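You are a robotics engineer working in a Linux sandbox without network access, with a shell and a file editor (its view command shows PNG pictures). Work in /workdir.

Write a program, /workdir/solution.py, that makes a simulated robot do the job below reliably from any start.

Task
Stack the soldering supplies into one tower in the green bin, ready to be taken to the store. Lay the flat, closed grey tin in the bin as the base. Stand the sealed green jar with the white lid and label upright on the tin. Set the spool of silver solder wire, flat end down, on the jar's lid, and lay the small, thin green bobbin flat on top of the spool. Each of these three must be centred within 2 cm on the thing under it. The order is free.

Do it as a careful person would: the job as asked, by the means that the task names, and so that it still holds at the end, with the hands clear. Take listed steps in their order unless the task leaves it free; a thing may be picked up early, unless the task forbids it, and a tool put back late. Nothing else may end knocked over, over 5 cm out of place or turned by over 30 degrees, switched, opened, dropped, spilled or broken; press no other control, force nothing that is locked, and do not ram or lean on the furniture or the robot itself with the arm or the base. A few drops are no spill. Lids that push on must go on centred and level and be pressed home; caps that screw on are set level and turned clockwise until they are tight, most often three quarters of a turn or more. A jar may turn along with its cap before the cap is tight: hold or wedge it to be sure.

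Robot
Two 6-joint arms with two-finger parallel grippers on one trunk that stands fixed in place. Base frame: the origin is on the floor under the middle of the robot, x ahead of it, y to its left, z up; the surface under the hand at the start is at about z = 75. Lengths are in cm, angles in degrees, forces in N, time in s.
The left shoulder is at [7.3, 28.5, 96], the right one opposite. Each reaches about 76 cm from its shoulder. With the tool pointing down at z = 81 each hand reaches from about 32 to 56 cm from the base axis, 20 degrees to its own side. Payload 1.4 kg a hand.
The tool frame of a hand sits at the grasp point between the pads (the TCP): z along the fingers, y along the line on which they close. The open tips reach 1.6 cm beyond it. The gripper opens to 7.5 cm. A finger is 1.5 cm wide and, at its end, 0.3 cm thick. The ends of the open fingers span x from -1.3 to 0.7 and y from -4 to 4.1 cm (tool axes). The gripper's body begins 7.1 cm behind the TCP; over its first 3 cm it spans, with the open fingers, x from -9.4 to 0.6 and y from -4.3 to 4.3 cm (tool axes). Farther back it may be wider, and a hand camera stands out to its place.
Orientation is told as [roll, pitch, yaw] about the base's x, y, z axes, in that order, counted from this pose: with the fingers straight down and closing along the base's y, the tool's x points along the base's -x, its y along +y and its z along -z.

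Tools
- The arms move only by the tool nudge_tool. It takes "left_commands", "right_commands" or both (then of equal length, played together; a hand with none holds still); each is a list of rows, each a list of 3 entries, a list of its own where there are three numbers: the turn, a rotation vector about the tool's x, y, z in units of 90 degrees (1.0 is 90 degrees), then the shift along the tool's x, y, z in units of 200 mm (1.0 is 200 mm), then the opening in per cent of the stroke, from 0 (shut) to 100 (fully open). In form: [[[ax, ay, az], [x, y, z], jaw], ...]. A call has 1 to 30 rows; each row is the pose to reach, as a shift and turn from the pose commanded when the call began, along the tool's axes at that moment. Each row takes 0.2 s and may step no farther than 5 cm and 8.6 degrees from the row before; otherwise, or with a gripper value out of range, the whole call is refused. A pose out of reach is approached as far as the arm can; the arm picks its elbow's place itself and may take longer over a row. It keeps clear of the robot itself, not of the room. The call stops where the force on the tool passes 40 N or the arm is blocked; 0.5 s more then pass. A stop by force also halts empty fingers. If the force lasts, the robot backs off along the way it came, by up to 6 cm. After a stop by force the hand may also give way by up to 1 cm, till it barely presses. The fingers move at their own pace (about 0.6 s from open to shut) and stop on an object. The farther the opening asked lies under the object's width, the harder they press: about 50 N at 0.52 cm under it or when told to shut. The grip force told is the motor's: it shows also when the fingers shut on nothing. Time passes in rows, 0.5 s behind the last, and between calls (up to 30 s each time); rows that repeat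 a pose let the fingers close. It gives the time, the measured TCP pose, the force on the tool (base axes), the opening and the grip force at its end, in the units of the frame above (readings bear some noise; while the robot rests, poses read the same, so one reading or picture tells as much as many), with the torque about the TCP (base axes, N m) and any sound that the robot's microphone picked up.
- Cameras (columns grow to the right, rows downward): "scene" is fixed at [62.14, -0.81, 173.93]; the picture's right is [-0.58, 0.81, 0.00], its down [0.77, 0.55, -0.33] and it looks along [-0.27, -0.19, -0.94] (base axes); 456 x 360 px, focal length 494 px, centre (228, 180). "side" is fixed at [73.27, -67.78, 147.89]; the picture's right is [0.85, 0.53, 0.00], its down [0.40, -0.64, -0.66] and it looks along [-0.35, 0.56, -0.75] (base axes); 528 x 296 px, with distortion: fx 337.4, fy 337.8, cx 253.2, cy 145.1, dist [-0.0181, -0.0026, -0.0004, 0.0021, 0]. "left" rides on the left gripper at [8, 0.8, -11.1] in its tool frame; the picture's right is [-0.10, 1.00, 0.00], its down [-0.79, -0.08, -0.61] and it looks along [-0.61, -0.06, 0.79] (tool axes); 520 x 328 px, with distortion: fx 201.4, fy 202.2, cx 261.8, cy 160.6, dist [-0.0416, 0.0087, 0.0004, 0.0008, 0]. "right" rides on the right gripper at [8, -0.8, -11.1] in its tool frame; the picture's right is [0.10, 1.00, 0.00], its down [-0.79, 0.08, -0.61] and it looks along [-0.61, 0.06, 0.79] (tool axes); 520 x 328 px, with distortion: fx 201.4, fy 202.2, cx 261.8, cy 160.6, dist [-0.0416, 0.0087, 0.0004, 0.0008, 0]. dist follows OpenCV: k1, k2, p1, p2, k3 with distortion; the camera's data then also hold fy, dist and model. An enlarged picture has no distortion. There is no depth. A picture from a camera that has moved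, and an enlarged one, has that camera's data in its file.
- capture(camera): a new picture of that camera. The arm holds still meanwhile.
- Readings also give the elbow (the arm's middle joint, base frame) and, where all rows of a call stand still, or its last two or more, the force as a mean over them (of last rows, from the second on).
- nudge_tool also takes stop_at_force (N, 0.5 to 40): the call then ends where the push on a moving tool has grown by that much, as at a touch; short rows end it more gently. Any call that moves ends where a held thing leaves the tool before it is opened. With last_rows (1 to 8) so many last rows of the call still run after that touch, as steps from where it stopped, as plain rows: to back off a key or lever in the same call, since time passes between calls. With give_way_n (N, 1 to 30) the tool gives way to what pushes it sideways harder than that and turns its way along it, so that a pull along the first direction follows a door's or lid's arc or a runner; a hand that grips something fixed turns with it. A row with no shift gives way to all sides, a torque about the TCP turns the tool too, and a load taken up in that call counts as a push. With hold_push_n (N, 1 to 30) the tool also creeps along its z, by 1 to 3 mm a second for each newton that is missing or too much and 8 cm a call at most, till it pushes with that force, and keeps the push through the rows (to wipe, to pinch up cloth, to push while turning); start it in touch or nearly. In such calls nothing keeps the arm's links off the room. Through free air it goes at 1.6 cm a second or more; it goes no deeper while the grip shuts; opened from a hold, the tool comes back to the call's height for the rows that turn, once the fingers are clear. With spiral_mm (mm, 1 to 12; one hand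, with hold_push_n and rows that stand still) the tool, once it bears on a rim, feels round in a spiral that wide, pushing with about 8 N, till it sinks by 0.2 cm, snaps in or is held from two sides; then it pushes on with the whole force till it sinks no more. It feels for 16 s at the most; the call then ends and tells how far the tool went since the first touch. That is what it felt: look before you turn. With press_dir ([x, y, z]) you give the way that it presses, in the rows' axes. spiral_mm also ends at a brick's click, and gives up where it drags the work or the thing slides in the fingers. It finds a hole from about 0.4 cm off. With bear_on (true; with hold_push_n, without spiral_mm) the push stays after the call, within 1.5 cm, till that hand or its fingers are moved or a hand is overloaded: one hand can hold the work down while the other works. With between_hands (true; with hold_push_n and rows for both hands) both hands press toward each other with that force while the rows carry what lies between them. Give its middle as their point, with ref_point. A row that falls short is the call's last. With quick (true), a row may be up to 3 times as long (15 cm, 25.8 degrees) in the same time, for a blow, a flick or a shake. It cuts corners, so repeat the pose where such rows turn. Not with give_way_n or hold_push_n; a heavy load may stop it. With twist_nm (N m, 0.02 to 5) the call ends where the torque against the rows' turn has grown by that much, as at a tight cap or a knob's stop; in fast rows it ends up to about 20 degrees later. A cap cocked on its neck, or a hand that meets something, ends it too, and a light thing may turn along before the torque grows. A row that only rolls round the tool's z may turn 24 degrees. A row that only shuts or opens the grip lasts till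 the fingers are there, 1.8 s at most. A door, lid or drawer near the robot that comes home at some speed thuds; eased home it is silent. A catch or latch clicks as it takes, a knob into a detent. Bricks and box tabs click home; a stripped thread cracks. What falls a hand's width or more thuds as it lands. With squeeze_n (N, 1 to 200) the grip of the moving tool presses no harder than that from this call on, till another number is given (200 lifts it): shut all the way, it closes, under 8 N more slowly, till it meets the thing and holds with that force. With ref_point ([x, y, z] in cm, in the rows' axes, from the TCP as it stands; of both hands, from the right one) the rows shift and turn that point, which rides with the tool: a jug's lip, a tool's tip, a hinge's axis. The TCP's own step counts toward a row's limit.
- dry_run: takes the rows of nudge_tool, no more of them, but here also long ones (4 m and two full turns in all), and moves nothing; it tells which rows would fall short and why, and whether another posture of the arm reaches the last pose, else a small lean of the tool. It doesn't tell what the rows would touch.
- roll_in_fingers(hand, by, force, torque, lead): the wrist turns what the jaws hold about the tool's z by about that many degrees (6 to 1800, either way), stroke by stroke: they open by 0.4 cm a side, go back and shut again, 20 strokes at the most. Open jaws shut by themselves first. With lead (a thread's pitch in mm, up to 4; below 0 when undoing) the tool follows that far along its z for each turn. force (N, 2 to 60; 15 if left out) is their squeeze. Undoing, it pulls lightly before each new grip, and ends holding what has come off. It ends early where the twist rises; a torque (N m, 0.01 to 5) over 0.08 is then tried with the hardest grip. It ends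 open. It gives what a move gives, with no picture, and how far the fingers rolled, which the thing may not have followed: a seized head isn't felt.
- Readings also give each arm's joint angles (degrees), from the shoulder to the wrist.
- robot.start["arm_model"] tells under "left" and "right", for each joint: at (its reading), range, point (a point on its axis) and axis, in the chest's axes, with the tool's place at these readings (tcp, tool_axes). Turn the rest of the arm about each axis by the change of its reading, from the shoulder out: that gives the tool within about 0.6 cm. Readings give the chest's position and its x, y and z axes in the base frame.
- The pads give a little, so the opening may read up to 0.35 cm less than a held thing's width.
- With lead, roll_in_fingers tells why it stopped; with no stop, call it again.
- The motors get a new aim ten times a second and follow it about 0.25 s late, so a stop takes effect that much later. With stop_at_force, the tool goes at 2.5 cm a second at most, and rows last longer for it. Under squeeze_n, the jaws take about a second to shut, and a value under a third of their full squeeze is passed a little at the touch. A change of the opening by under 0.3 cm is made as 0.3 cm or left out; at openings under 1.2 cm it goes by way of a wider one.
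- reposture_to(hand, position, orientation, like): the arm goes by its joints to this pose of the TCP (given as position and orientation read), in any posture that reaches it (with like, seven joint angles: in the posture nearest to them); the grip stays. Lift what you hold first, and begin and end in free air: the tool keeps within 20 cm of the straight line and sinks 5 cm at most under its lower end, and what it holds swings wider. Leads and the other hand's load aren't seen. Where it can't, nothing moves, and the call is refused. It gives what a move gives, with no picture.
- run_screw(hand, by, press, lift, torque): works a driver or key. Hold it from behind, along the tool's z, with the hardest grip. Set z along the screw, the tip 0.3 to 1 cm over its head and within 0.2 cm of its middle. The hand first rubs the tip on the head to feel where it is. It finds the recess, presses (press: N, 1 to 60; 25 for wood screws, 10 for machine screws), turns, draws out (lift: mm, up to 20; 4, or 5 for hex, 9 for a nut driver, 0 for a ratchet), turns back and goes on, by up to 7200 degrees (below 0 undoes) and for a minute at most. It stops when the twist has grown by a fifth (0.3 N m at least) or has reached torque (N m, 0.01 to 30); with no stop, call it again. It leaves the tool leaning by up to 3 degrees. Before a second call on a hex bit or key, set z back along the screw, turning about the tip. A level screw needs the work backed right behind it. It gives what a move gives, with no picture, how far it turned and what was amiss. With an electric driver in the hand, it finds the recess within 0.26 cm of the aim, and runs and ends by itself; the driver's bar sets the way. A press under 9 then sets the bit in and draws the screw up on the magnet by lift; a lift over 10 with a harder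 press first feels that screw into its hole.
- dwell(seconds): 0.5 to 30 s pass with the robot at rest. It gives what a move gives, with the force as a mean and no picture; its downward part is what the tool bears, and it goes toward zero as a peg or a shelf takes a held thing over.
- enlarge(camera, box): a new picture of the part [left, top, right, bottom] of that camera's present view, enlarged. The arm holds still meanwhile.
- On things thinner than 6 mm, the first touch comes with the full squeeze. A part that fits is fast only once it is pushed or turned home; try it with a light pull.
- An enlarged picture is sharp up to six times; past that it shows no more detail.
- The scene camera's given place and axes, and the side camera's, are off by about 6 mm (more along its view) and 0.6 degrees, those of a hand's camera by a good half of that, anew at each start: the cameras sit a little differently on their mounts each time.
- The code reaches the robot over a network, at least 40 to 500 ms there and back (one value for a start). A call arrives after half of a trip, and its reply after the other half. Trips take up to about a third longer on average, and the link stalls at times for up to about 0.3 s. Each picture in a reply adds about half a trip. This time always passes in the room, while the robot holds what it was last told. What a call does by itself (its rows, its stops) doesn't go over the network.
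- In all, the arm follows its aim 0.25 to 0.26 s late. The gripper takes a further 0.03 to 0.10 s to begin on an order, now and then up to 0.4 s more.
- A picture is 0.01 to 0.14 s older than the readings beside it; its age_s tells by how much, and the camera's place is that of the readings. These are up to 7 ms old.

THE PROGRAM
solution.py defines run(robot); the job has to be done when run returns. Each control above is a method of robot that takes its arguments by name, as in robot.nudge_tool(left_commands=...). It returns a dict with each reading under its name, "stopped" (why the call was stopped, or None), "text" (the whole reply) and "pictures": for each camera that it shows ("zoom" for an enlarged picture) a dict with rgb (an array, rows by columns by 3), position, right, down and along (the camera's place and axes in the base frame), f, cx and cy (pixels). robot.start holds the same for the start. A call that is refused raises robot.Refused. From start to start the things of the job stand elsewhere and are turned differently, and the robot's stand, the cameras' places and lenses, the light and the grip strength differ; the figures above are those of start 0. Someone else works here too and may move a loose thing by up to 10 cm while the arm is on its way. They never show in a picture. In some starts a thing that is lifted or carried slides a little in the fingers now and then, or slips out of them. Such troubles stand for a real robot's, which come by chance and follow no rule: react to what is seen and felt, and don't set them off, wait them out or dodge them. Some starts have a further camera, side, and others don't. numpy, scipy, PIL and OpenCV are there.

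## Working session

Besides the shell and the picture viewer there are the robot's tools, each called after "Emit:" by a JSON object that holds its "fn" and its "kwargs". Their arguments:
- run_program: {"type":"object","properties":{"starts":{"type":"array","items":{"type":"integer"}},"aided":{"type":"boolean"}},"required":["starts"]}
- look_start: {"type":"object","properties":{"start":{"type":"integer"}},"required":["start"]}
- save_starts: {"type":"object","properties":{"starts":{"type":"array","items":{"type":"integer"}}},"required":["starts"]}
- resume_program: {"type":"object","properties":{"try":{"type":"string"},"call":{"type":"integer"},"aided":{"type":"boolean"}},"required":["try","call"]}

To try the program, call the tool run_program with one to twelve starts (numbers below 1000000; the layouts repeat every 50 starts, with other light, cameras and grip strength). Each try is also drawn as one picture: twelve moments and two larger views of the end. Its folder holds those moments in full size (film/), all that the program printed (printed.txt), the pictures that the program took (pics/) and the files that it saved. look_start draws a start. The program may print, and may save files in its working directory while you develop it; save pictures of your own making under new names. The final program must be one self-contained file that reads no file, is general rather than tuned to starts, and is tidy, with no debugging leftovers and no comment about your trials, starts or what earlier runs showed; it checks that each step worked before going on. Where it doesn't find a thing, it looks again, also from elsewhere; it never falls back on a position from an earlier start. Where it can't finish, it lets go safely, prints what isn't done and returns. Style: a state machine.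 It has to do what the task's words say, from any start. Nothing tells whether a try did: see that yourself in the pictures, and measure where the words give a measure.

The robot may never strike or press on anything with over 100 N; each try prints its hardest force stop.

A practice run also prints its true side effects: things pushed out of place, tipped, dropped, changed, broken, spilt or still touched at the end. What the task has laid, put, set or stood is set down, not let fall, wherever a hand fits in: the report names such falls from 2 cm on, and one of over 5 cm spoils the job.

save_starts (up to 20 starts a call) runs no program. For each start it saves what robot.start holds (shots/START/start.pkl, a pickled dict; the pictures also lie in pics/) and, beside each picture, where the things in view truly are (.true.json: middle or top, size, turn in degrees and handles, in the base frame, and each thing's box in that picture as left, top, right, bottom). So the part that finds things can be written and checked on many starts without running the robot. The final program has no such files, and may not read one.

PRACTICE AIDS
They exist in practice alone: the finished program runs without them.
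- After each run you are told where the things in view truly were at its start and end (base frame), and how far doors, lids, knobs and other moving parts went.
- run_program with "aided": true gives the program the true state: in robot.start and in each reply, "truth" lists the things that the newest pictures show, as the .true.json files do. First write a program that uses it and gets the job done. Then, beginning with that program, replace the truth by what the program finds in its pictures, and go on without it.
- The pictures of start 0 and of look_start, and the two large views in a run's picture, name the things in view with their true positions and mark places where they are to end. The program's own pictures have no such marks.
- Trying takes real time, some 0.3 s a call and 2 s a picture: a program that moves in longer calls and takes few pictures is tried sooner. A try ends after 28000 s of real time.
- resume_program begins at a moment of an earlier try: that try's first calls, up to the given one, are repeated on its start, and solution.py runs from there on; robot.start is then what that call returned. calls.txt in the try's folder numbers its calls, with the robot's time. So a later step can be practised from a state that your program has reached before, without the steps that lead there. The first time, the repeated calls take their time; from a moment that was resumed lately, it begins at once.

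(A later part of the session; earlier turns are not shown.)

```bash
cd /workdir && cat src/g_bench.py src/f_hand.py
```

```text
# ---------------------------------------------------------------------------
# Keeping track of the things
# ---------------------------------------------------------------------------

SEARCH_AREA = np.array([[15.0, -55.0], [88.0, 70.0]])
STRAY = 12.0  # how far from its known place a thing is looked for at once
PLAIN_EDGE = 15.0  # so many cm of the bench's front edge must show
CLOSE_UP = 45.0  # from farther off, the little that shows of a covered thing is easily mistaken


def front_edge_votes(view, xs):
    """How much of a line at each x looks like the bench's front edge, where its warm white meets the floor's grey."""
    points = grid(xs, np.arange(-60, 60), [BENCH_Z]).reshape(len(xs), -1, 3)
    usable, warmth = 1.0, 0.0
    for side in (-1, 1):
        pixels = view.project(points + [0.6 * side, 0, 0])
        usable = usable * view.sample(view.clear * view.features["pale"], pixels)
        warmth = warmth + side * np.log(view.sample(view.rgb, pixels) + 0.05) @ [1, 0, -1]
    return np.convolve(((usable > 0.9) * ramp(warmth, 0.02, 0.07)).sum(1), np.ones(3) / 3, "same")


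def taken(view, body, others):
    """Whether a thing that plainly shows has the same place in the picture, without being under this one."""
    return any(other.shape in LOOSE and other.match > 0.6 and body.place[2] < other.place[2] + other.shape.height - 0.7
               and other.covers(view.eye, body.middle[None])[0] for other in others)


def mimicked(view, body, others):
    """Whether what seems to lie on the spool is rather the spool's own top, which looks much like the bobbin."""
    return any(other.shape is SPOOL and np.linalg.norm(other.place + SPOOL.height * UP - body.place) < SPOOL.radius
               and view.colour_match(other, []) > view.colour_match(body, []) - 0.1 for other in others)


class Bench(Layout):
    """The layout as far as the pictures have shown it."""

    edge_xs = np.arange(12.0, 36, 0.25)

    def __init__(self, hands):
        super().__init__(hands, Furniture(PLATFORM_FRONT), {})
        self.edge_strength = 0.0  # how plainly the bench's front edge has shown at best

    def note(self, body):
        self.things.pop(body.shape.twin, None)
        self.things[body.shape] = body

    def find_furniture(self, views):
        """Places the bench by its front edge in the fixed cameras' pictures, and marks in them what the shelf hides."""
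        votes = sum(front_edge_votes(view, self.edge_xs) for view in views)
        strength = votes.max() - np.median(votes)
        if strength > max(self.edge_strength, PLAIN_EDGE):
            self.furniture, self.edge_strength = Furniture(self.edge_xs[votes.argmax()]), strength
        if self.edge_strength:
            shelf = self.furniture.front + np.array([SHELF_SETBACK, BENCH_DEPTH])
            for view, y in itertools.product(views, range(-80, 80, 10)):
                view.blank(grid(shelf, [y, y + 10], SHELF_HEIGHTS), 1)

    def rest_height(self, shape, place):
        """The height at which a thing seen at about this place must be standing."""
        ground = BENCH_Z + (BIN.floor if shape in LOOSE and self.in_bin(place) else 0.0)
        tops = [self.things[s].place[2] + s.height for s in self.under(place + UP) if s is not shape]
        return max([ground] + tops) if shape in TOWER else ground

    def search(self, view, shape, doubt, others):
        """The most convincing sight of a shape round its known place, on the bench or on the tower; or None."""
        known = self.things.get(shape) or self.things.get(shape.twin)
        area = known.place[:2] + [[-STRAY], [STRAY]] if known else SEARCH_AREA
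        if shape in TOPPLED:
            found = sum((view.toppled_candidates(shape, inside, *area, others) for inside in (False, True)), [])
        else:
            found = view.candidates(shape, BENCH_Z, *area, 3)
        for below in self.without(shape, BIN, TRAY, *TOPPLED).things.values():
            if shape in TOWER and self.in_bin(below.place):
                found += view.candidates(shape, below.place[2] + below.shape.height, *below.place[:2] + [[-3], [3]], 1)
        best, least = None, 0.33
        for score, pose in found:
            body = view.fit(shape, pose, doubt, others, 1.6 * shape.search[0])
            merit = body.match * view.colour_match(body, others) * np.sqrt(score) * ramp(body.shown, 0.1, 0.6)
            doubtful = shape in LOOSE and (body.closeness < 0.45 or taken(view, body, others))
            if body.match > 0.62 and merit > least and not doubtful and not mimicked(view, body, others):
                best, least = body, merit
        return best

    def sight(self, view, camera_doubt, pivot, seek, extra):
        """The things as this picture shows them: each looked for where it is known to be, then round about.

        A thing that is not known to stand is also looked for on its side.
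        """
        shift, turn = camera_doubt
        seen, others = {}, [*self.things.values(), *extra]
        for shape, known in self.things.items():
            off = np.hypot(shift, np.radians(turn) * np.linalg.norm(known.place - pivot))
            aside = np.hypot(off, known.doubt)
            doubt = (aside, aside, off, turn, turn, turn + 30 * known.doubt / shape.radius)
            seen[shape] = view.fit(shape, known.pose, doubt, others, min(1.3 * aside, 1.5))
            if shape in TOPPLED:
                body, turned = seen[shape], Body(shape, seen[shape].pose @ upright([0, 0, 0], 180))
                body.match *= view.colour_match(turned, others) <= 1.6 * view.colour_match(body, others) + 0.1
        if BOBBIN in seen and mimicked(view, seen[BOBBIN], seen.values()):
            seen[BOBBIN].match = 0.0
        for shape in [BIN, TRAY, *TOWER, *(s for s in TOPPLED if s.twin not in self.things)]:
            forms, body = {shape, shape.twin}, seen.get(shape) or seen.get(shape.twin)
            if body and self.over(shape):
                body.match *= body.match > 0.8 and np.linalg.norm(body.place - view.eye) < CLOSE_UP
                continue
            if (body and body.match > 0.72) or not (forms & set(seek) or (body and body.shown > 0.4)):
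                continue
            others = [b if b.match > 0.6 else self.things[s] for s, b in seen.items() if s not in forms] + list(extra)
            found = self.search(view, shape, (0.5, 0.5, max(shift, 0.3 * turn), turn, turn, 8), others)
            if found and (not body or found.match > body.match + 0.08):
                seen.pop(shape.twin, None)
                seen[shape] = found
        return seen

    def observe(self, view, camera_doubt, pivot, seek=(), riding=()):
        """Brings the known places up to date from a picture; `riding` are bodies that move with the camera.

        Returns how each thing looked, and the twist about the pivot by which the camera's pose was off.
        """
        shift, turn = camera_doubt
        total = np.zeros(6)
        twist = view.rough_turn(self.things.values(), pivot, 2.2 * turn) if turn > 1.5 else total
        for _ in range(3):
            total = total + twist
            for rider in [view, *riding]:
                rider.pose = nudged(twist, pivot) @ rider.pose
            seen = self.sight(view, (shift, min(turn, 1.5)), pivot, seek, riding)
            bodies = sorted((b for b in seen.values() if b.confirmed), key=lambda b: (b.shape is not BIN, b.place[2]))
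            twist, changes, doubts = self.reconcile(bodies, camera_doubt, pivot, total)
            if (abs(twist / TWIST_UNITS) < [0.7, 0.7, 0.7, 1.2, 1.2, 1.2]).all():
                break
        for body, change, doubt in zip(bodies, changes, doubts):
            shape, pose = body.shape, twisted(body.pose, change)
            yaw = wrap(yaw_of(pose), shape.period or 360)
            pose = upright([*pose[:2, 3], self.rest_height(shape, pose[:3, 3])], yaw)
            if shape is BIN and BIN in self.things:
                self.things = self.after(BIN, pose).things
            self.note(Body(shape, pose, doubt))
        return seen, total + twist

    def reconcile(self, bodies, camera_doubt, pivot, camera_moved):
        """Shares out the differences between seen and known poses among the camera and the things.

        All things stand upright at known heights; one that seems far from its place is taken to have moved.
        """
        count = len(bodies)
        expected, spread = np.zeros((count + 1, 6)), np.zeros((count + 1, 6))
        expected[0], spread[0] = -camera_moved, np.repeat(camera_doubt, 3) * TWIST_UNITS
        links = np.zeros((count, 6, count + 1, 6))
        for i, body in enumerate(bodies, 1):
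            shape, place = body.shape, body.place
            known = self.things.get(shape) or Body(shape, body.pose, 10.0)
            expected[i] = [*(known.place - place)[:2], self.rest_height(shape, place) - place[2],
                           *np.cross(body.pose[:3, 2], UP)[:2], np.radians(shape.turn_to(body.pose, known.pose))]
            spread[i] = [known.doubt, known.doubt, 0.05, 0.005, 0.005, known.doubt / shape.radius]
            links[i - 1, :, i], links[i - 1, :, 0] = np.eye(6), -np.eye(6)
            links[i - 1, :3, 0, 3:] = np.cross(np.eye(3), place - pivot)
        links = links.reshape(count, 6, -1) if count else []
        variance, belief = spread ** 2, np.ones(count)
        for _ in range(5):
            weight, pull = np.diag(1 / variance.ravel()), (expected / variance).ravel()
            for body, link, share in zip(bodies, links, belief):
                weight += share * link.T @ body.weight @ link
                pull += share * link.T @ body.pull
            covariance = np.linalg.inv(weight)
            solution = (covariance @ pull).reshape(-1, 6)
            misses = [link @ solution.ravel() for link in links]
            belief = [1 / (1 + miss @ body.weight @ miss / 8) for body, miss in zip(bodies, misses)]
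            variance[1:] = spread[1:] ** 2 + (solution - expected)[1:] ** 2 * [0.5, 0.5, 0, 0, 0, 0.5]
        doubts = np.sqrt(np.diag(covariance).reshape(-1, 6)[1:, :2].mean(1))
        return solution[0], solution[1:], np.clip(doubts + 0.05, 0.15, 1.2)


# ---------------------------------------------------------------------------
# Driving a hand
# ---------------------------------------------------------------------------

TOOL_AT_ZERO = np.diag([-1.0, 1.0, -1.0])
MOST_ROWS, MOST_TURN = 30, 6.5
SQUEEZE = 40.0
JOINT_STIFFNESS = np.array([8000, 8000, 8000, 1000, 1000, 1000])  # N cm per radian
JOINT_FRICTION = np.radians([0.2, 0.75, 0.55, 0.4, 0.35, 0.3])  # how far each joint trails for it
BIAS_SPREAD = np.diag(np.r_[np.radians([0.6, 0.6, 1.0, 2.0, 2.0, 2.0]), 0.8, 0.8, 0.8] ** 2)


class Trouble(Exception):
    """A step did not go as it should have."""


class Hand:
    """One arm. `read` is the tool's pose by the motors, `aim` the commanded one, `pose` where it truly is."""

    def __init__(self, robot, name):
        self.robot, self.name = robot, name
        self.side = 1 if name == "left" else -1
        chest = np.array(robot.start["chest position"])
        self.stand = chest + np.array(robot.start["arm_model"][name]["point"][0]) * [1, 1, 0]
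        self.bias = np.zeros(9)  # errors of the six joints' readings, and a shift of the whole arm
        self.bias_spread = BIAS_SPREAD
        self.mount = None  # the camera's pose on the tool
        self.checked_at = None  # the pose read when a picture last confirmed the bias
        self.load, self.grip = None, None  # what it holds, and that thing's pose in the tool's frame
        self.parked = False
        self.adrift = False  # whether the robot may count its rows from another command than `aim`
        self.bad_spots = []  # where it has met with trouble
        self.leeway = 0.0  # how much of the margin to the ends of its reach it may use up
        self.take_readings(robot.start)
        self.aim, self.jaw = self.read, STROKE

    def take_readings(self, reply):
        self.read = np.eye(4)
        turn = Rotation.from_euler("xyz", reply[f"{self.name}_orientation"], degrees=True)
        self.read[:3] = np.column_stack([turn.as_matrix() @ TOOL_AT_ZERO, reply[f"{self.name}_position"]])
        self.opening = reply[f"{self.name}_width"]

    @property
    def holding(self):
        return self.load is not None and any(-1.5 < self.opening - width < 0.8 for width in self.load.widths)

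    def bearing(self, places):
        way = places - self.base
        return np.degrees(np.arctan2(way[..., 1], way[..., 0]))

    def distance(self, places):
        return np.linalg.norm((places - self.base)[..., :2], axis=-1)

    def spheres(self):
        centres, radii = Posture(self.base, self.pose[None]).spheres(self.side, self.opening)
        return centres[0], radii

    # -- where it truly is ----------------------------------------------------

    def jacobian(self, read):
        return Posture(self.stand, read[None]).jacobians()[0]

    def effect_of_bias(self, read):
        return np.hstack([self.jacobian(read), np.eye(6, 3)])

    @property
    def base(self):
        return self.stand + self.bias[6:]

    @property
    def pose(self):
        return twisted(self.read, self.effect_of_bias(self.read) @ self.bias)

    def reading_for(self, pose):
        read = pose
        for _ in range(3):
            read = twisted(pose, -self.effect_of_bias(read) @ self.bias)
        return read

    @property
    def doubt(self):
        """How far off `pose` may be, in cm and in degrees."""
        if self.checked_at is None:
            return 0.6, 4.0
        way, turn = gap_between(self.checked_at, self.read)
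        return min(0.15 + 0.01 * way + 0.006 * turn, 0.6), min(0.4 + 0.02 * way + 0.02 * turn, 2.0)

    def correct(self, twist):
        """Explains an error seen in the pose by the likeliest change of the bias."""
        effect = self.effect_of_bias(self.read)
        gain = self.bias_spread @ effect.T @ np.linalg.inv(effect @ self.bias_spread @ effect.T)
        self.bias += gain @ twist
        self.bias_spread = (np.eye(9) - gain @ effect) @ self.bias_spread + 0.1 * BIAS_SPREAD
        self.checked_at = self.read

    # -- moving ---------------------------------------------------------------

    def play(self, aims, pace, **options):
        """Commands the poses one after the other, with as many rows between them as the pace asks for."""
        path = [self.aim]
        for aim in aims:
            start, (way, turn) = path[-1], gap_between(path[-1], aim)
            count = int(max(way / (1.3 * pace), turn / (1.25 * MOST_TURN))) + 1
            path += [twisted(start, (k + 1) / count * twist_between(start, aim)) for k in range(count)]
        for first in range(1, len(path), MOST_ROWS):
            some = path[first:first + MOST_ROWS]
            steps = inverse(self.aim) @ np.array(some)
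            turns = Rotation.from_matrix(steps[:, :3, :3]).as_rotvec(degrees=True)
            rows = [[(turn / 90).tolist(), (step[:3, 3] / 20).tolist(), 100 * self.jaw / STROKE]
                    for turn, step in zip(turns, steps)]
            reply = self.robot.nudge_tool(**{f"{self.name}_commands": rows}, **options)
            self.take_readings(reply)
            self.aim = self.read if reply["stopped"] else some[-1]
            self.adrift |= "out of reach" in reply["text"]
            if reply["stopped"]:
                self.bad_spots.append(spot_of(self.pose))
                raise Trouble(f"the {self.name} arm {reply['stopped']}")
            if self.load and not self.holding:
                raise Trouble(f"the {self.load.name} has left the fingers")

    def sag(self, jacobian):
        """How far the load's weight holds each joint back."""
        return jacobian[2] * (self.load.weight if self.load else 0.0) / JOINT_STIFFNESS

    def leads(self, reads):
        """How far the command must be ahead at each of these readings, for the load and the joints' friction."""
        jacobian = self.jacobian(self.read)
        drag = np.linalg.pinv(jacobian) @ twist_between(self.read, self.aim) - self.sag(jacobian)
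        for before, read in zip([self.read, *reads], reads):
            jacobian = self.jacobian(read)
            drag = drag + 2 * np.linalg.pinv(jacobian) @ twist_between(before, read)
            drag = np.clip(drag, -JOINT_FRICTION, JOINT_FRICTION)
            yield jacobian @ (self.sag(jacobian) + drag)

    def readings_along(self, spots, pace):
        corners = np.vstack([spot_of(self.pose), spots])
        legs = np.diff(corners, axis=0)
        rows = np.maximum(np.linalg.norm(legs[:, :3], axis=1) / pace, np.linalg.norm(legs[:, 3:], axis=1) / MOST_TURN)
        marks = np.r_[0, np.cumsum(np.ceil(rows + 1e-6))]
        times = np.unique(np.r_[0.3, np.arange(1, marks[-1] + 1), marks[-1] - 0.3])
        path = tool_pose(np.column_stack([np.interp(times, marks, column) for column in corners.T]))
        return [self.reading_for(pose) for pose in path]

    def follow(self, spots, pace):
        """Goes through the spots in free air, at so many cm a row."""
        self.parked = False
        reads = self.readings_along(spots, pace)
        self.play([twisted(read, lead) for read, lead in zip(reads, self.leads(reads))], pace)
        way, turn = gap_between(reads[-1], self.read)
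        if self.adrift or way > 1.6 or turn > 4:
            self.fall_short_of(reads[-1])

    def go_on(self, spot, pace):
        """Goes on the same way as last, with the lead that the command has proved to need."""
        lead, reads = twist_between(self.read, self.aim), self.readings_along(spot, pace)
        self.play([twisted(read, lead) for read in reads], pace)
        if self.adrift:
            self.fall_short_of(reads[-1])

    def fall_short_of(self, read):
        """The robot's command stays behind by as much as the arm could not follow."""
        self.aim, self.adrift = twisted(self.aim, twist_between(read, self.read)), False

    def shift(self, shift, pace=1.0):
        self.follow(displaced(spot_of(self.pose), shift), pace)

    def bear_down(self, spot):
        """Hands the load's weight over to what is under it; tells how far above the spot the hand comes to rest."""
        jacobian = self.jacobian(self.read)
        aim = twisted(shifted(self.aim, spot[:3] - self.pose[:3, 3]), -jacobian @ self.sag(jacobian))
        for depth in (0.5, 0.9, 1.3, 1.8):
            self.play([shifted(aim, -depth * UP)], 0.35)
            above = self.pose[2, 3] - spot[2]
            if above + depth + 0.2 * self.load.weight > 0.45:
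                break
        self.play([shifted(aim, (above + 0.4) * UP)], 0.6)  # fingertips that press would drag the support as they open
        return above

    def set_jaws(self, opening):
        self.jaw = opening
        self.play([self.aim], 1.0, squeeze_n=SQUEEZE)

    # -- its camera -----------------------------------------------------------

    def view(self, tint):
        """A new picture, placed in the tool's frame."""
        view = View(self.robot.capture(camera=self.name)["pictures"][self.name], tint)
        view.pose = inverse(self.read) @ view.pose if self.mount is None else self.mount
        if self.mount is None:
            fingers = view.fit(FINGERS, np.eye(4), (0.6, 0.6, 0.6, 0.35, 0.35, 0.35))
            if fingers.match > 0.7:
                view.pose = self.mount = inverse(fingers.pose) @ view.pose
        for side in (-1, 1):
            view.blank((FINGER_HULL + [0, self.opening / 2, 0]) * [1, side, 1], 2)
        view.blank(PALM_HULL, 4)
        return view

    def examine_load(self, view):
        """Finds in such a picture how the load now sits in the fingers."""
        pads = np.array([0, 0, 0.8])
        down = -self.pose[2, :3] * [1, 0, 1]
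        best = view.fit(self.load, self.grip, (0.15, 0.1, 0.15, 1.5, 1.5, 1.5), slack=0.2, hinge=pads)
        match, closeness = max(best.match + 0.1, 0.7), best.closeness + 0.05
        for sunk, tilt in grid([0, 0.6, 1.2], [0, -12, 12]) if match < 0.98 else []:
            start = nudged(np.r_[sunk * down, 0, np.radians(tilt), 0], pads) @ self.grip
            body = view.fit(self.load, start, (0.5, 0.1, 0.5, 1.5, 8, 1.5), slack=0.4, hinge=pads)
            if body.confirmed and body.match > match and body.closeness > closeness:
                best, closeness = body, body.closeness
        if best.confirmed:
            self.grip = best.pose
        return best
```

```bash
cd /workdir && ./build.sh && cat build.sh && cat sm.sh && tail -70 solution.py
```

```text
2383 solution.py
#!/bin/sh
cd /workdir
if [ "$1" = final ]; then cat src/[a-w]_*.py > solution.py; else cat src/[a-w]_*.py src/x_debug.py $1 > solution.py; fi
python3 -c "import ast;ast.parse(open('solution.py').read())" && wc -l solution.py
#!/bin/sh
# summary of runs: sm.sh 011 [start]
for d in runs/$1_start${2:-*}; do echo "== $d"; grep -vE "^  #|^\[(check|inspect)" $d/debug.txt | sed -E 's/ +/ /g; s/\. / /g; s/\.\]/]/g; s/\[choose -> APPROACH\] //; s/ cpu=[0-9]+//; s/ hand,//; s/set it on the tower/STACK/; s/put it down at a better place/RELAY/; s/push it to where it can be gripped/RAKE/; s/slide it along the bench/SLIDE/' | awk '/(STACK|RELAY|RAKE|SLIDE)$/{printf "%s ",$0;next}{print}' | cut -c1-${W:-210}; done
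            print(f"Not found: the {shape.name}.")
        for shape in TOWER[self.height():]:
            print(f"Not done: the {shape.name} is not in its place in the tower.")
        if np.linalg.norm(self.bin_way) > BIN_PLAY:
            print("Not done: the bin is not back in its place.")
        if self.height() == len(TOWER):
            print("The tower stands in the bin.")


def run(robot):
    Job(robot).run()


import pickle, time, traceback
np.set_printoptions(precision=2, suppress=True, linewidth=200)
_NAMES={TIN:'desiccant tin',JAR:'cold paste jar',SPOOL:'solder spool',BOBBIN:'solder wick bobbin',BIN:'green pass bin',JAR.twin:'cold paste jar',SPOOL.twin:'solder spool'}
tilt_of=lambda pose:np.degrees(np.arccos(np.clip(pose[2, 2], -1, 1)))
_N=lambda s:s.name[8:11].upper() if s in TOPPLED else s.name[:3]
class _Rob:
    def __init__(s,r): s.r=r;s.start=r.start;s.Refused=r.Refused;s.n=0;s.log=[('start',{},r.start)];s.last=r.start;s.t=0
    def __getattr__(s,k):
        def f(**kw):
            s.n+=1;out=getattr(s.r,k)(**kw);s.log.append((k,kw,out));s.last=out;s.t=out.get('t',s.t)
            if k=='nudge_tool' and (out['stopped'] or any(w in out['text'] for w in ('short','reach','command'))): print('   TEXT',out['text'].split('right_elbow')[-1][25:500].replace('\n',' / '))
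            return out
        return f
def _wrap(cls,name,post):
    f=getattr(cls,name)
    def g(self,*a,**k):
        out=f(self,*a,**k);post(self,out,*a,**k);return out
    setattr(cls,name,g)
_OBS=[]
def _obs(self,out,view,doubt,pivot,seek=(),extra=()):
    seen,tw=out;T={t['name']:t for t in _R.last.get('truth') or []};o=[]
    for s,b in seen.items():
        if b.shown>0.05:
            t=T.get(_NAMES.get(s));e=''
            if t and s in self.things: e=' e%+.1f,%+.1f'%tuple(self.things[s].place[:2]-t.get('centre',t.get('top'))[:2])
            o.append('%s%s m%.2f s%.1f%s'%(_N(s),'' if b.confirmed else '?',b.match,b.shown,e))
    for b in extra:
        t=T.get(_NAMES.get(b.shape));p=b.pose
        o.append('HELD m%.2f tilt%.0f'%(b.match,tilt_of(p))+(' e%+.1f,%+.1f,%+.1f'%tuple(Body(b.shape,p).middle-t['centre']-[0,0,.15*(b.shape is JAR)])+' tt%s'%t.get('tilt') if t else ''))
    print('  #%d look'%_R.n,tw[:3].round(1),np.degrees(tw[3:]).round(1),' | '.join(o))
    _OBS.append((_R.n,view.pose.copy(),np.packbits(view.clear>.5),[(b.shape.name,b.pose,b.confirmed) for b in [*seen.values(),*extra]]))
_wrap(Bench,'observe',_obs)
def _fol(self,out,spots,pace,**k):
    g=np.atleast_2d(spots);e=twist_between(tool_pose(g[-1]),self.pose);l=twist_between(self.read,self.aim)
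    print('  #%d %s to(%d)'%(_R.n,self.name[0],len(g)),g[-1].round(1),'err',e[:3].round(1),'%.1f'%np.degrees(np.linalg.norm(e[3:])),'lead',l[:3].round(1),np.degrees(l[3:]).round(1))
_wrap(Hand,'follow',_fol);_wrap(Hand,'go_on',_fol)
_wrap(Hand,'bear_down',lambda s,o,p:print('  #%d down'%_R.n,(s.pose[:3,3]-p[:3]).round(2),(spot_of(s.pose)-p)[3:].round(1)))
_wrap(Hand,'set_jaws',lambda s,o,w:print('  #%d jaws %.1f -> %.2f F%s z%.2f'%(_R.n,w,s.opening,_R.last[s.name+'_finger_force'],s.pose[2,3])))
def _st(name):
    def p(self,out):
        x=''
        if name=='survey': x=' front %.1f '%self.bench.furniture.front+' '.join('%s%s'%(_N(s),b.place.round(1)) for s,b in self.things.items())+' mounts '+str([None if h.mount is None else h.mount[:3,3].round(2).tolist() for h in self.hands])
        if name=='choose' and self.move: x=' cost %.1f take %s leave %s'%(self.move.cost,self.move.take.round(0),self.move.leave.round(0))
        if name in('check','inspect'): x=' '.join(' %s%s'%(_N(s),b.place.round(1)) for s,b in self.things.items() if s in TOWER and (b.place[2]>75.1 or s is getattr(self.move,'shape',0)))
        if name=='check' and self.move.purpose in (Purpose.RAKE,Purpose.DRAG): print('RESULT',self.move.purpose.name,'bank',self.move.take[5],'from',self.move.origin[:2,3].round(1),'planned',(self.move.target-self.move.origin)[:2,3].round(1),'got',(self.things[TIN].pose-self.move.origin)[:2,3].round(1))
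        if x or out in (State.CHOOSE,): print('[%s -> %s] t=%.0f cpu=%.0f%s'%(name,out.name,_R.t,time.process_time(),x))
    _wrap(Job,name,p)
for _s in State:
    if _s is not State.FINISH: _st(_s.name.lower())
def run(robot):
    global _R
    _R=_Rob(robot)
    try:
        with open('debug.txt','w',buffering=1) as f,contextlib.redirect_stdout(f): Job(_R).run()
    finally:
        print(''.join(l for l in open('debug.txt') if l[:3].isupper() and l[0]!='[' or l.startswith(('Not','The'))),end='')
        pickle.dump((_R.log,_OBS),open('log.pkl','wb'))
```

Emit:
{"fn": "run_program", "kwargs": {"starts": [70038,70142,70246,70349,70400,70503,70611,70719,70825,70927,71031,71144]}}

```text
start 70038: the program ran to its end; ended at 401 s after 235 calls; force stops 0; side effects: greenbin was pushed out of place; picture: runs/042_start70038/film.png
truly, at the start (base frame, cm): desiccant tin middle [55.0, 3.9, 75.7], turned -125.0 degrees; green pass bin 901 top [55.0, 22.8, 75.4], turned -86.0 degrees; cold paste jar middle [37.0, 20.8, 78.0], turned -30.0 degrees; solder spool middle [28.8, 39.4, 77.0], turned -67.0 degrees; solder wick bobbin middle [45.1, 7.7, 75.4], turned -161.0 degrees; lid middle [37.0, 20.8, 80.6], turned -30.0 degrees; small transformer middle [50.3, 54.4, 77.7], turned -88.0 degrees; green pass bin middle [55.0, 22.8, 78.0], turned -86.0 degrees; black antistatic tray middle [50.0, 57.8, 76.2], turned -83.0 degrees; small transformer middle [49.8, 61.3, 77.7], turned -79.0 degrees; pin headers box middle [50.0, -70.0, 78.0], turned -60.0 degrees
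truly, at the end (base frame, cm): desiccant tin middle [63.0, 22.3, 76.1], turned 123.0 degrees; green pass bin 901 top [64.5, 22.3, 75.4], turned -88.0 degrees; cold paste jar middle [62.8, 22.3, 79.8], turned -85.0 degrees; solder spool middle [62.8, 22.2, 85.1], turned -124.0 degrees; solder wick bobbin middle [62.7, 22.3, 87.6], turned -124.0 degrees; small transformer middle [50.3, 54.4, 77.7], turned -88.0 degrees; small transformer middle [49.8, 61.3, 77.7], turned -79.0 degrees; black antistatic tray middle [50.0, 57.8, 76.2], turned -83.0 degrees; pin headers box middle [50.0, -70.0, 78.0], turned -60.0 degrees
GRASP: the left arm stopped in row 7 (left hand): the held thing left the tool; the commanded pose is now the measured one
CARRY: the bin is not where it was expected
SET_DOWN: something holds the left hand up
SET_DOWN: something holds the left hand up
SET_DOWN: something holds the left hand up
SET_DOWN: something holds the left hand up
SET_DOWN: something holds the left hand up
SET_DOWN: something holds the left hand up
SET_DOWN: something holds the left hand up
SET_DOWN: something holds the left hand up
SET_DOWN: something holds the left hand up
SET_DOWN: something holds the left hand up
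SET_DOWN: something holds the left hand up
RECOVER: the jar has left the fingers
The tower stands in the bin.

start 70142: the program ran to its end; ended at 224 s after 119 calls; force stops 0; side effects: none; picture: runs/042_start70142/film.png
truly, at the start (base frame, cm): desiccant tin middle [57.8, -29.2, 75.7], turned 168.0 degrees; green pass bin 901 top [60.0, -14.5, 75.4], turned -86.0 degrees; cold paste jar middle [42.0, -16.5, 78.0], turned -30.0 degrees; solder spool middle [40.3, -3.2, 77.0], turned -42.0 degrees; solder wick bobbin middle [45.9, -38.2, 75.4], turned -61.0 degrees; lid middle [42.0, -16.5, 80.6], turned -30.0 degrees; small transformer middle [55.3, 17.1, 77.7], turned -88.0 degrees; green pass bin middle [60.0, -14.5, 78.0], turned -86.0 degrees; black antistatic tray middle [55.0, 20.5, 76.2], turned -83.0 degrees; small transformer middle [54.8, 24.0, 77.7], turned -79.0 degrees
truly, at the end (base frame, cm): desiccant tin middle [58.2, -14.6, 76.1], turned -176.0 degrees; green pass bin 901 top [60.0, -14.5, 75.4], turned -86.0 degrees; cold paste jar middle [58.1, -14.8, 79.8], turned -34.0 degrees; solder spool middle [58.1, -15.3, 85.1], turned -63.0 degrees; solder wick bobbin middle [58.2, -15.3, 87.6], turned -34.0 degrees; pin headers box middle [55.0, -70.0, 78.0], turned -60.0 degrees; small transformer middle [54.8, 24.0, 77.7], turned -79.0 degrees
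RESULT RAKE bank 0.0 from [ 58.3 -29. ] planned [-1.5 -4.2] got [-1.2 -5.5]
The tower stands in the bin.

start 70246: the program ran to its end; ended at 222 s after 142 calls; force stops 0; side effects: none; picture: runs/042_start70246/film.png
truly, at the start (base frame, cm): desiccant tin middle [65.3, -34.5, 75.7], turned -38.0 degrees; green pass bin 901 top [55.0, -14.0, 75.4], turned -86.0 degrees; cold paste jar middle [37.0, -16.0, 78.0], turned -30.0 degrees; solder spool middle [30.8, 5.7, 77.0], turned -153.0 degrees; solder wick bobbin middle [27.9, -28.5, 75.4], turned 177.0 degrees; lid middle [37.0, -16.0, 80.6], turned -30.0 degrees; small transformer middle [50.3, 17.6, 77.7], turned -88.0 degrees; black antistatic tray middle [50.0, 21.0, 76.2], turned -83.0 degrees; green pass bin middle [55.0, -14.0, 78.0], turned -86.0 degrees; small transformer middle [49.8, 24.5, 77.7], turned -79.0 degrees
truly, at the end (base frame, cm): desiccant tin middle [53.3, -13.9, 76.1], turned 4.0 degrees; green pass bin 901 top [55.0, -14.0, 75.4], turned -86.0 degrees; cold paste jar middle [53.4, -14.0, 79.8], turned -36.0 degrees; solder spool middle [53.3, -14.2, 85.1], turned 170.0 degrees; solder wick bobbin middle [53.1, -14.2, 87.6], turned 128.0 degrees; pin headers box middle [50.0, -70.0, 78.0], turned -60.0 degrees; small transformer middle [49.8, 24.5, 77.7], turned -79.0 degrees; black antistatic tray middle [50.0, 21.0, 76.2], turned -83.0 degrees; small transformer middle [50.3, 17.6, 77.7], turned -88.0 degrees
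RESULT RAKE bank 52.0 from [ 65.1 -34.4] planned [-4.9 -6.3] got [-5.1 -7.1]
The tower stands in the bin.

start 70349: the program ran to its end; ended at 253 s after 135 calls; force stops 0; side effects: none; picture: runs/042_start70349/film.png
truly, at the start (base frame, cm): desiccant tin middle [50.6, -14.2, 75.7], turned 180.0 degrees; green pass bin 901 top [55.0, 14.9, 75.4], turned -86.0 degrees; cold paste jar middle [37.0, 12.9, 78.0], turned -30.0 degrees; solder spool middle [38.7, 26.0, 77.0], turned 139.0 degrees; solder wick bobbin middle [42.4, -5.6, 75.4], turned -38.0 degrees; lid middle [37.0, 12.9, 80.6], turned -30.0 degrees; green pass bin middle [55.0, 14.9, 78.0], turned -86.0 degrees; small transformer middle [50.3, 46.5, 77.7], turned -88.0 degrees; pin headers box middle [50.0, -65.0, 78.0], turned -60.0 degrees; black antistatic tray middle [50.0, 49.9, 76.2], turned -83.0 degrees; small transformer middle [49.8, 53.4, 77.7], turned -79.0 degrees
truly, at the end (base frame, cm): desiccant tin middle [53.3, 14.7, 76.1], turned 134.0 degrees; green pass bin 901 top [55.0, 14.9, 75.4], turned -86.0 degrees; cold paste jar middle [53.0, 14.8, 79.8], turned -18.0 degrees; solder spool middle [52.9, 14.8, 85.1], turned 128.0 degrees; solder wick bobbin middle [53.0, 14.8, 87.6], turned -11.0 degrees; small transformer middle [49.8, 53.4, 77.7], turned -79.0 degrees; small transformer middle [50.3, 46.5, 77.7], turned -88.0 degrees; black antistatic tray middle [50.0, 49.9, 76.2], turned -83.0 degrees; pin headers box middle [50.0, -65.0, 78.0], turned -60.0 degrees
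The tower stands in the bin.

start 70400: the program ran to its end; ended at 172 s after 111 calls; force stops 0; side effects: none; picture: runs/042_start70400/film.png
truly, at the start (base frame, cm): desiccant tin middle [54.1, -37.1, 75.7], turned -114.0 degrees; green pass bin 901 top [55.0, -13.5, 75.4], turned -86.0 degrees; cold paste jar middle [37.0, -15.5, 78.0], turned -30.0 degrees; solder spool middle [33.8, 8.4, 77.0], turned -107.0 degrees; solder wick bobbin middle [49.1, -27.4, 75.4], turned -14.0 degrees; lid middle [37.0, -15.5, 80.6], turned -30.0 degrees; small transformer middle [50.3, 18.1, 77.7], turned -88.0 degrees; black antistatic tray middle [50.0, 21.5, 76.2], turned -83.0 degrees; small transformer middle [49.8, 25.0, 77.7], turned -79.0 degrees; green pass bin middle [55.0, -13.5, 78.0], turned -86.0 degrees; pin headers box middle [50.0, -75.0, 78.0], turned -60.0 degrees
truly, at the end (base frame, cm): desiccant tin middle [53.5, -13.5, 76.1], turned -126.0 degrees; green pass bin 901 top [55.0, -13.5, 75.4], turned -86.0 degrees; cold paste jar middle [53.4, -13.4, 79.8], turned -36.0 degrees; solder spool middle [53.4, -13.6, 85.1], turned -141.0 degrees; solder wick bobbin middle [53.4, -13.6, 87.6], turned -73.0 degrees; small transformer middle [49.8, 25.0, 77.7], turned -79.0 degrees; pin headers box middle [50.0, -75.0, 78.0], turned -60.0 degrees; black antistatic tray middle [50.0, 21.5, 76.2], turned -83.0 degrees; small transformer middle [50.3, 18.1, 77.7], turned -88.0 degrees
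The tower stands in the bin.

start 70503: the program ran to its end; ended at 401 s after 246 calls; force stops 0; side effects: none; picture: runs/042_start70503/film.png
truly, at the start (base frame, cm): desiccant tin middle [61.1, -21.4, 75.7], turned -136.0 degrees; green pass bin 901 top [69.4, 5.0, 75.4], turned -86.0 degrees; cold paste jar middle [51.4, 3.0, 78.0], turned -30.0 degrees; solder spool middle [47.4, 15.0, 77.0], turned -133.0 degrees; solder wick bobbin middle [47.9, -7.0, 75.4], turned -153.0 degrees; lid middle [51.4, 3.0, 80.6], turned -30.0 degrees; pin headers box middle [50.0, -70.0, 78.0], turned -60.0 degrees
truly, at the end (base frame, cm): desiccant tin middle [65.6, 3.2, 76.1], turned -120.0 degrees; green pass bin 901 top [67.1, 3.4, 75.4], turned -90.0 degrees; cold paste jar middle [65.5, 2.9, 79.8], turned 47.0 degrees; solder spool middle [65.2, 2.8, 85.1], turned -152.0 degrees; solder wick bobbin middle [65.0, 3.2, 87.6], turned -142.0 degrees; pin headers box middle [50.0, -70.0, 78.0], turned -60.0 degrees; small transformer middle [64.2, 43.5, 77.7], turned -79.0 degrees; black antistatic tray middle [64.4, 40.0, 76.2], turned -83.0 degrees; small transformer middle [64.7, 36.6, 77.7], turned -88.0 degrees
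CARRY: the right arm stopped in row 6 (right hand): the held thing left the tool; the commanded pose is now the measured one
CARRY: the left arm stopped in row 1 (left hand): the held thing left the tool; the commanded pose is now the measured one
The tower stands in the bin.

start 70611: the program ran to its end; ended at 195 s after 121 calls; force stops 0; side effects: none; picture: runs/042_start70611/film.png
truly, at the start (base frame, cm): desiccant tin middle [45.3, -3.0, 75.7], turned 31.0 degrees; green pass bin 901 top [50.0, 22.2, 75.4], turned -86.0 degrees; cold paste jar middle [32.0, 20.2, 78.0], turned -30.0 degrees; solder spool middle [33.1, 35.2, 77.0], turned -90.0 degrees; solder wick bobbin middle [23.7, -3.9, 75.4], turned -162.0 degrees; lid middle [32.0, 20.2, 80.6], turned -30.0 degrees; green pass bin middle [50.0, 22.2, 78.0], turned -86.0 degrees; small transformer middle [45.3, 53.8, 77.7], turned -88.0 degrees; pin headers box middle [45.0, -70.0, 78.0], turned -60.0 degrees; black antistatic tray middle [45.0, 57.2, 76.2], turned -83.0 degrees; small transformer middle [44.8, 60.7, 77.7], turned -79.0 degrees
truly, at the end (base frame, cm): desiccant tin middle [48.5, 22.0, 76.1], turned -56.0 degrees; green pass bin 901 top [50.0, 22.2, 75.4], turned -86.0 degrees; cold paste jar middle [48.3, 22.2, 79.8], turned -3.0 degrees; solder spool middle [48.1, 22.0, 85.1], turned -113.0 degrees; solder wick bobbin middle [48.1, 22.2, 87.6], turned -106.0 degrees; small transformer middle [45.3, 53.8, 77.7], turned -88.0 degrees; small transformer middle [44.8, 60.7, 77.7], turned -79.0 degrees; black antistatic tray middle [45.0, 57.2, 76.2], turned -83.0 degrees; pin headers box middle [45.0, -70.0, 78.0], turned -60.0 degrees;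 lid middle [48.3, 22.2, 82.4], turned -3.0 degrees; green pass bin middle [50.0, 22.2, 78.0], turned -86.0 degrees
GRASP: the bobbin is not under the hand
The tower stands in the bin.

start 70719: the program ran to its end; ended at 408 s after 223 calls; force stops 0; side effects: none; picture: runs/042_start70719/film.png
truly, at the start (base frame, cm): desiccant tin middle [65.5, -24.1, 75.7], turned 56.0 degrees; green pass bin 901 top [64.3, 5.0, 75.4], turned -86.0 degrees; cold paste jar middle [46.3, 3.0, 78.0], turned -30.0 degrees; solder spool middle [39.7, 12.3, 77.0], turned -79.0 degrees; solder wick bobbin middle [48.8, -13.0, 75.4], turned -42.0 degrees; lid middle [46.3, 3.0, 80.6], turned -30.0 degrees; pin headers box middle [40.0, -70.0, 78.0], turned -60.0 degrees; green pass bin middle [64.3, 5.0, 78.0], turned -86.0 degrees; small transformer middle [59.6, 36.6, 77.7], turned -88.0 degrees
truly, at the end (base frame, cm): desiccant tin middle [59.6, 5.6, 76.1], turned 7.0 degrees; green pass bin 901 top [61.2, 5.9, 75.4], turned -83.0 degrees; cold paste jar middle [59.4, 5.7, 79.8], turned -11.0 degrees; solder spool middle [59.2, 5.6, 85.1], turned -81.0 degrees; solder wick bobbin middle [59.1, 5.5, 87.6], turned -21.0 degrees; pin headers box middle [40.0, -70.0, 78.0], turned -60.0 degrees; small transformer middle [59.1, 43.5, 77.7], turned -79.0 degrees; black antistatic tray middle [59.3, 40.0, 76.2], turned -83.0 degrees; small transformer middle [59.6, 36.6, 77.7], turned -88.0 degrees
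RESULT RAKE bank -52.0 from [ 64.5 -26.6] planned [-7.8  0.9] got [-9.1  1.9]
RESULT RAKE bank -40.0 from [ 55.4 -24.7] planned [-1.1  1.3] got [-2.4  1.9]
RESULT RAKE bank -40.0 from [ 52.7 -22.6] planned [-3.3 -3.5] got [-3.9 -5.2]
GRASP: the right arm stopped in row 8 (right hand): the held thing left the tool; the commanded pose is now the measured one
The tower stands in the bin.

start 70825: the program ran to its end; ended at 237 s after 126 calls; force stops 0; side effects: none; picture: runs/042_start70825/film.png
truly, at the start (base frame, cm): desiccant tin middle [54.1, -2.7, 75.7], turned 119.0 degrees; green pass bin 901 top [50.0, 20.7, 75.4], turned -86.0 degrees; cold paste jar middle [32.0, 18.7, 78.0], turned -30.0 degrees; solder spool middle [38.7, 34.7, 77.0], turned 87.0 degrees; solder wick bobbin middle [24.6, 2.6, 75.4], turned -23.0 degrees; lid middle [32.0, 18.7, 80.6], turned -30.0 degrees; green pass bin middle [50.0, 20.7, 78.0], turned -86.0 degrees; small transformer middle [45.3, 52.3, 77.7], turned -88.0 degrees; black antistatic tray middle [45.0, 55.7, 76.2], turned -83.0 degrees; pin headers box middle [45.0, -70.0, 78.0], turned -60.0 degrees; small transformer middle [44.8, 59.2, 77.7], turned -79.0 degrees
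truly, at the end (base frame, cm): desiccant tin middle [50.2, 20.7, 76.1], turned 174.0 degrees; green pass bin 901 top [50.0, 20.7, 75.4], turned -86.0 degrees; cold paste jar middle [50.0, 20.9, 79.8], turned -4.0 degrees; solder spool middle [49.9, 20.9, 85.1], turned 68.0 degrees; solder wick bobbin middle [49.9, 21.0, 87.6], turned 48.0 degrees; small transformer middle [45.3, 52.3, 77.7], turned -88.0 degrees; small transformer middle [44.8, 59.2, 77.7], turned -79.0 degrees; black antistatic tray middle [45.0, 55.7, 76.2], turned -83.0 degrees; pin headers box middle [45.0, -70.0, 78.0], turned -60.0 degrees; lid middle [50.0, 20.9, 82.4], turned -4.0 degrees; green pass bin middle [50.0, 20.7, 78.0], turned -86.0 degrees
RESULT RAKE bank 40.0 from [57.9  3.5] planned [-2.8 -6.1] got [-3.6 -7.2]
The tower stands in the bin.

start 70927: the program ran to its end; ended at 170 s after 108 calls; force stops 0; side effects: none; picture: runs/042_start70927/film.png
truly, at the start (base frame, cm): desiccant tin middle [48.8, -12.9, 75.7], turned -140.0 degrees; green pass bin 901 top [55.0, 9.8, 75.4], turned -86.0 degrees; cold paste jar middle [37.0, 7.8, 78.0], turned -30.0 degrees; solder spool middle [27.9, 17.3, 77.0], turned -114.0 degrees; solder wick bobbin middle [32.5, -18.1, 75.4], turned -21.0 degrees; lid middle [37.0, 7.8, 80.6], turned -30.0 degrees; green pass bin middle [55.0, 9.8, 78.0], turned -86.0 degrees; pin headers box middle [50.0, -70.0, 78.0], turned -60.0 degrees; small transformer middle [50.3, 41.4, 77.7], turned -88.0 degrees; black antistatic tray middle [50.0, 44.8, 76.2], turned -83.0 degrees; small transformer middle [49.8, 48.3, 77.7], turned -79.0 degrees
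truly, at the end (base frame, cm): desiccant tin middle [53.9, 9.9, 76.1], turned -121.0 degrees; green pass bin 901 top [55.0, 9.8, 75.4], turned -86.0 degrees; cold paste jar middle [53.7, 10.3, 79.8], turned -18.0 degrees; solder spool middle [53.6, 10.2, 85.1], turned -77.0 degrees; solder wick bobbin middle [53.3, 10.4, 87.6], turned 17.0 degrees; small transformer middle [49.8, 48.3, 77.7], turned -79.0 degrees; small transformer middle [50.3, 41.4, 77.7], turned -88.0 degrees; black antistatic tray middle [50.0, 44.8, 76.2], turned -83.0 degrees; pin headers box middle [50.0, -70.0, 78.0], turned -60.0 degrees
The tower stands in the bin.

start 71031: the program ran to its end; ended at 376 s after 211 calls; force stops 0; side effects: none; picture: runs/042_start71031/film.png
truly, at the start (base frame, cm): desiccant tin middle [74.6, -14.3, 75.7], turned -83.0 degrees; green pass bin 901 top [66.2, 5.0, 75.4], turned -86.0 degrees; cold paste jar middle [48.2, 3.0, 78.0], turned -30.0 degrees; solder spool middle [39.1, 19.5, 77.0], turned -124.0 degrees; solder wick bobbin middle [41.7, -18.1, 75.4], turned 96.0 degrees; lid middle [48.2, 3.0, 80.6], turned -30.0 degrees; pin headers box middle [50.0, -70.0, 78.0], turned -60.0 degrees; green pass bin middle [66.2, 5.0, 78.0], turned -86.0 degrees
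truly, at the end (base frame, cm): desiccant tin middle [64.4, 4.9, 76.1], turned -127.0 degrees; green pass bin 901 top [64.0, 4.8, 75.4], turned -86.0 degrees; cold paste jar middle [64.4, 4.6, 79.8], turned -37.0 degrees; solder spool middle [64.5, 4.2, 85.1], turned -146.0 degrees; solder wick bobbin middle [64.6, 3.9, 87.6], turned 115.0 degrees; pin headers box middle [50.0, -70.0, 78.0], turned -60.0 degrees; small transformer middle [61.0, 43.5, 77.7], turned -79.0 degrees; black antistatic tray middle [61.2, 40.0, 76.2], turned -83.0 degrees; small transformer middle [61.5, 36.6, 77.7], turned -88.0 degrees
RESULT RAKE bank -60.0 from [ 75.2 -15.3] planned [-7.   0.2] got [-7.6 -0.3]
RESULT RAKE bank 52.0 from [ 67.3 -15.7] planned [-4.4  0.2] got [-5.2 -0.1]
RESULT RAKE bank 52.0 from [ 61.8 -15.8] planned [-8.  -0.7] got [-9.1 -0.4]
The tower stands in the bin.

start 71144: the program ran to its end; ended at 309 s after 165 calls; force stops 0; side effects: none; picture: runs/042_start71144/film.png
truly, at the start (base frame, cm): desiccant tin middle [51.8, -6.9, 75.7], turned 37.0 degrees; green pass bin 901 top [55.0, 14.8, 75.4], turned -86.0 degrees; cold paste jar middle [37.0, 12.8, 78.0], turned -30.0 degrees; solder spool middle [34.9, 33.5, 77.0], turned 178.0 degrees; solder wick bobbin middle [30.3, -8.7, 75.4], turned 15.0 degrees; lid middle [37.0, 12.8, 80.6], turned -30.0 degrees; green pass bin middle [55.0, 14.8, 78.0], turned -86.0 degrees; small transformer middle [50.3, 46.4, 77.7], turned -88.0 degrees; black antistatic tray middle [50.0, 49.8, 76.2], turned -83.0 degrees; pin headers box middle [50.0, -70.0, 78.0], turned -60.0 degrees; small transformer middle [49.8, 53.3, 77.7], turned -79.0 degrees
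truly, at the end (base frame, cm): desiccant tin middle [53.4, 14.7, 76.1], turned -46.0 degrees; green pass bin 901 top [55.0, 14.8, 75.4], turned -86.0 degrees; cold paste jar middle [53.2, 15.0, 79.8], turned -16.0 degrees; solder spool middle [53.0, 15.0, 85.1], turned 154.0 degrees; solder wick bobbin middle [53.0, 15.1, 87.6], turned 56.0 degrees; small transformer middle [49.8, 53.3, 77.7], turned -79.0 degrees; small transformer middle [50.3, 46.4, 77.7], turned -88.0 degrees; black antistatic tray middle [50.0, 49.8, 76.2], turned -83.0 degrees; pin headers box middle [50.0, -70.0, 78.0], turned -60.0 degrees
CARRY: the left arm stopped in row 9 (left hand): the held thing left the tool; the commanded pose is now the measured one
RESULT RAKE bank 0.0 from [53.6  0.9] planned [-4.5 -5. ] got [-5.  -5.6]
The tower stands in the bin.
```

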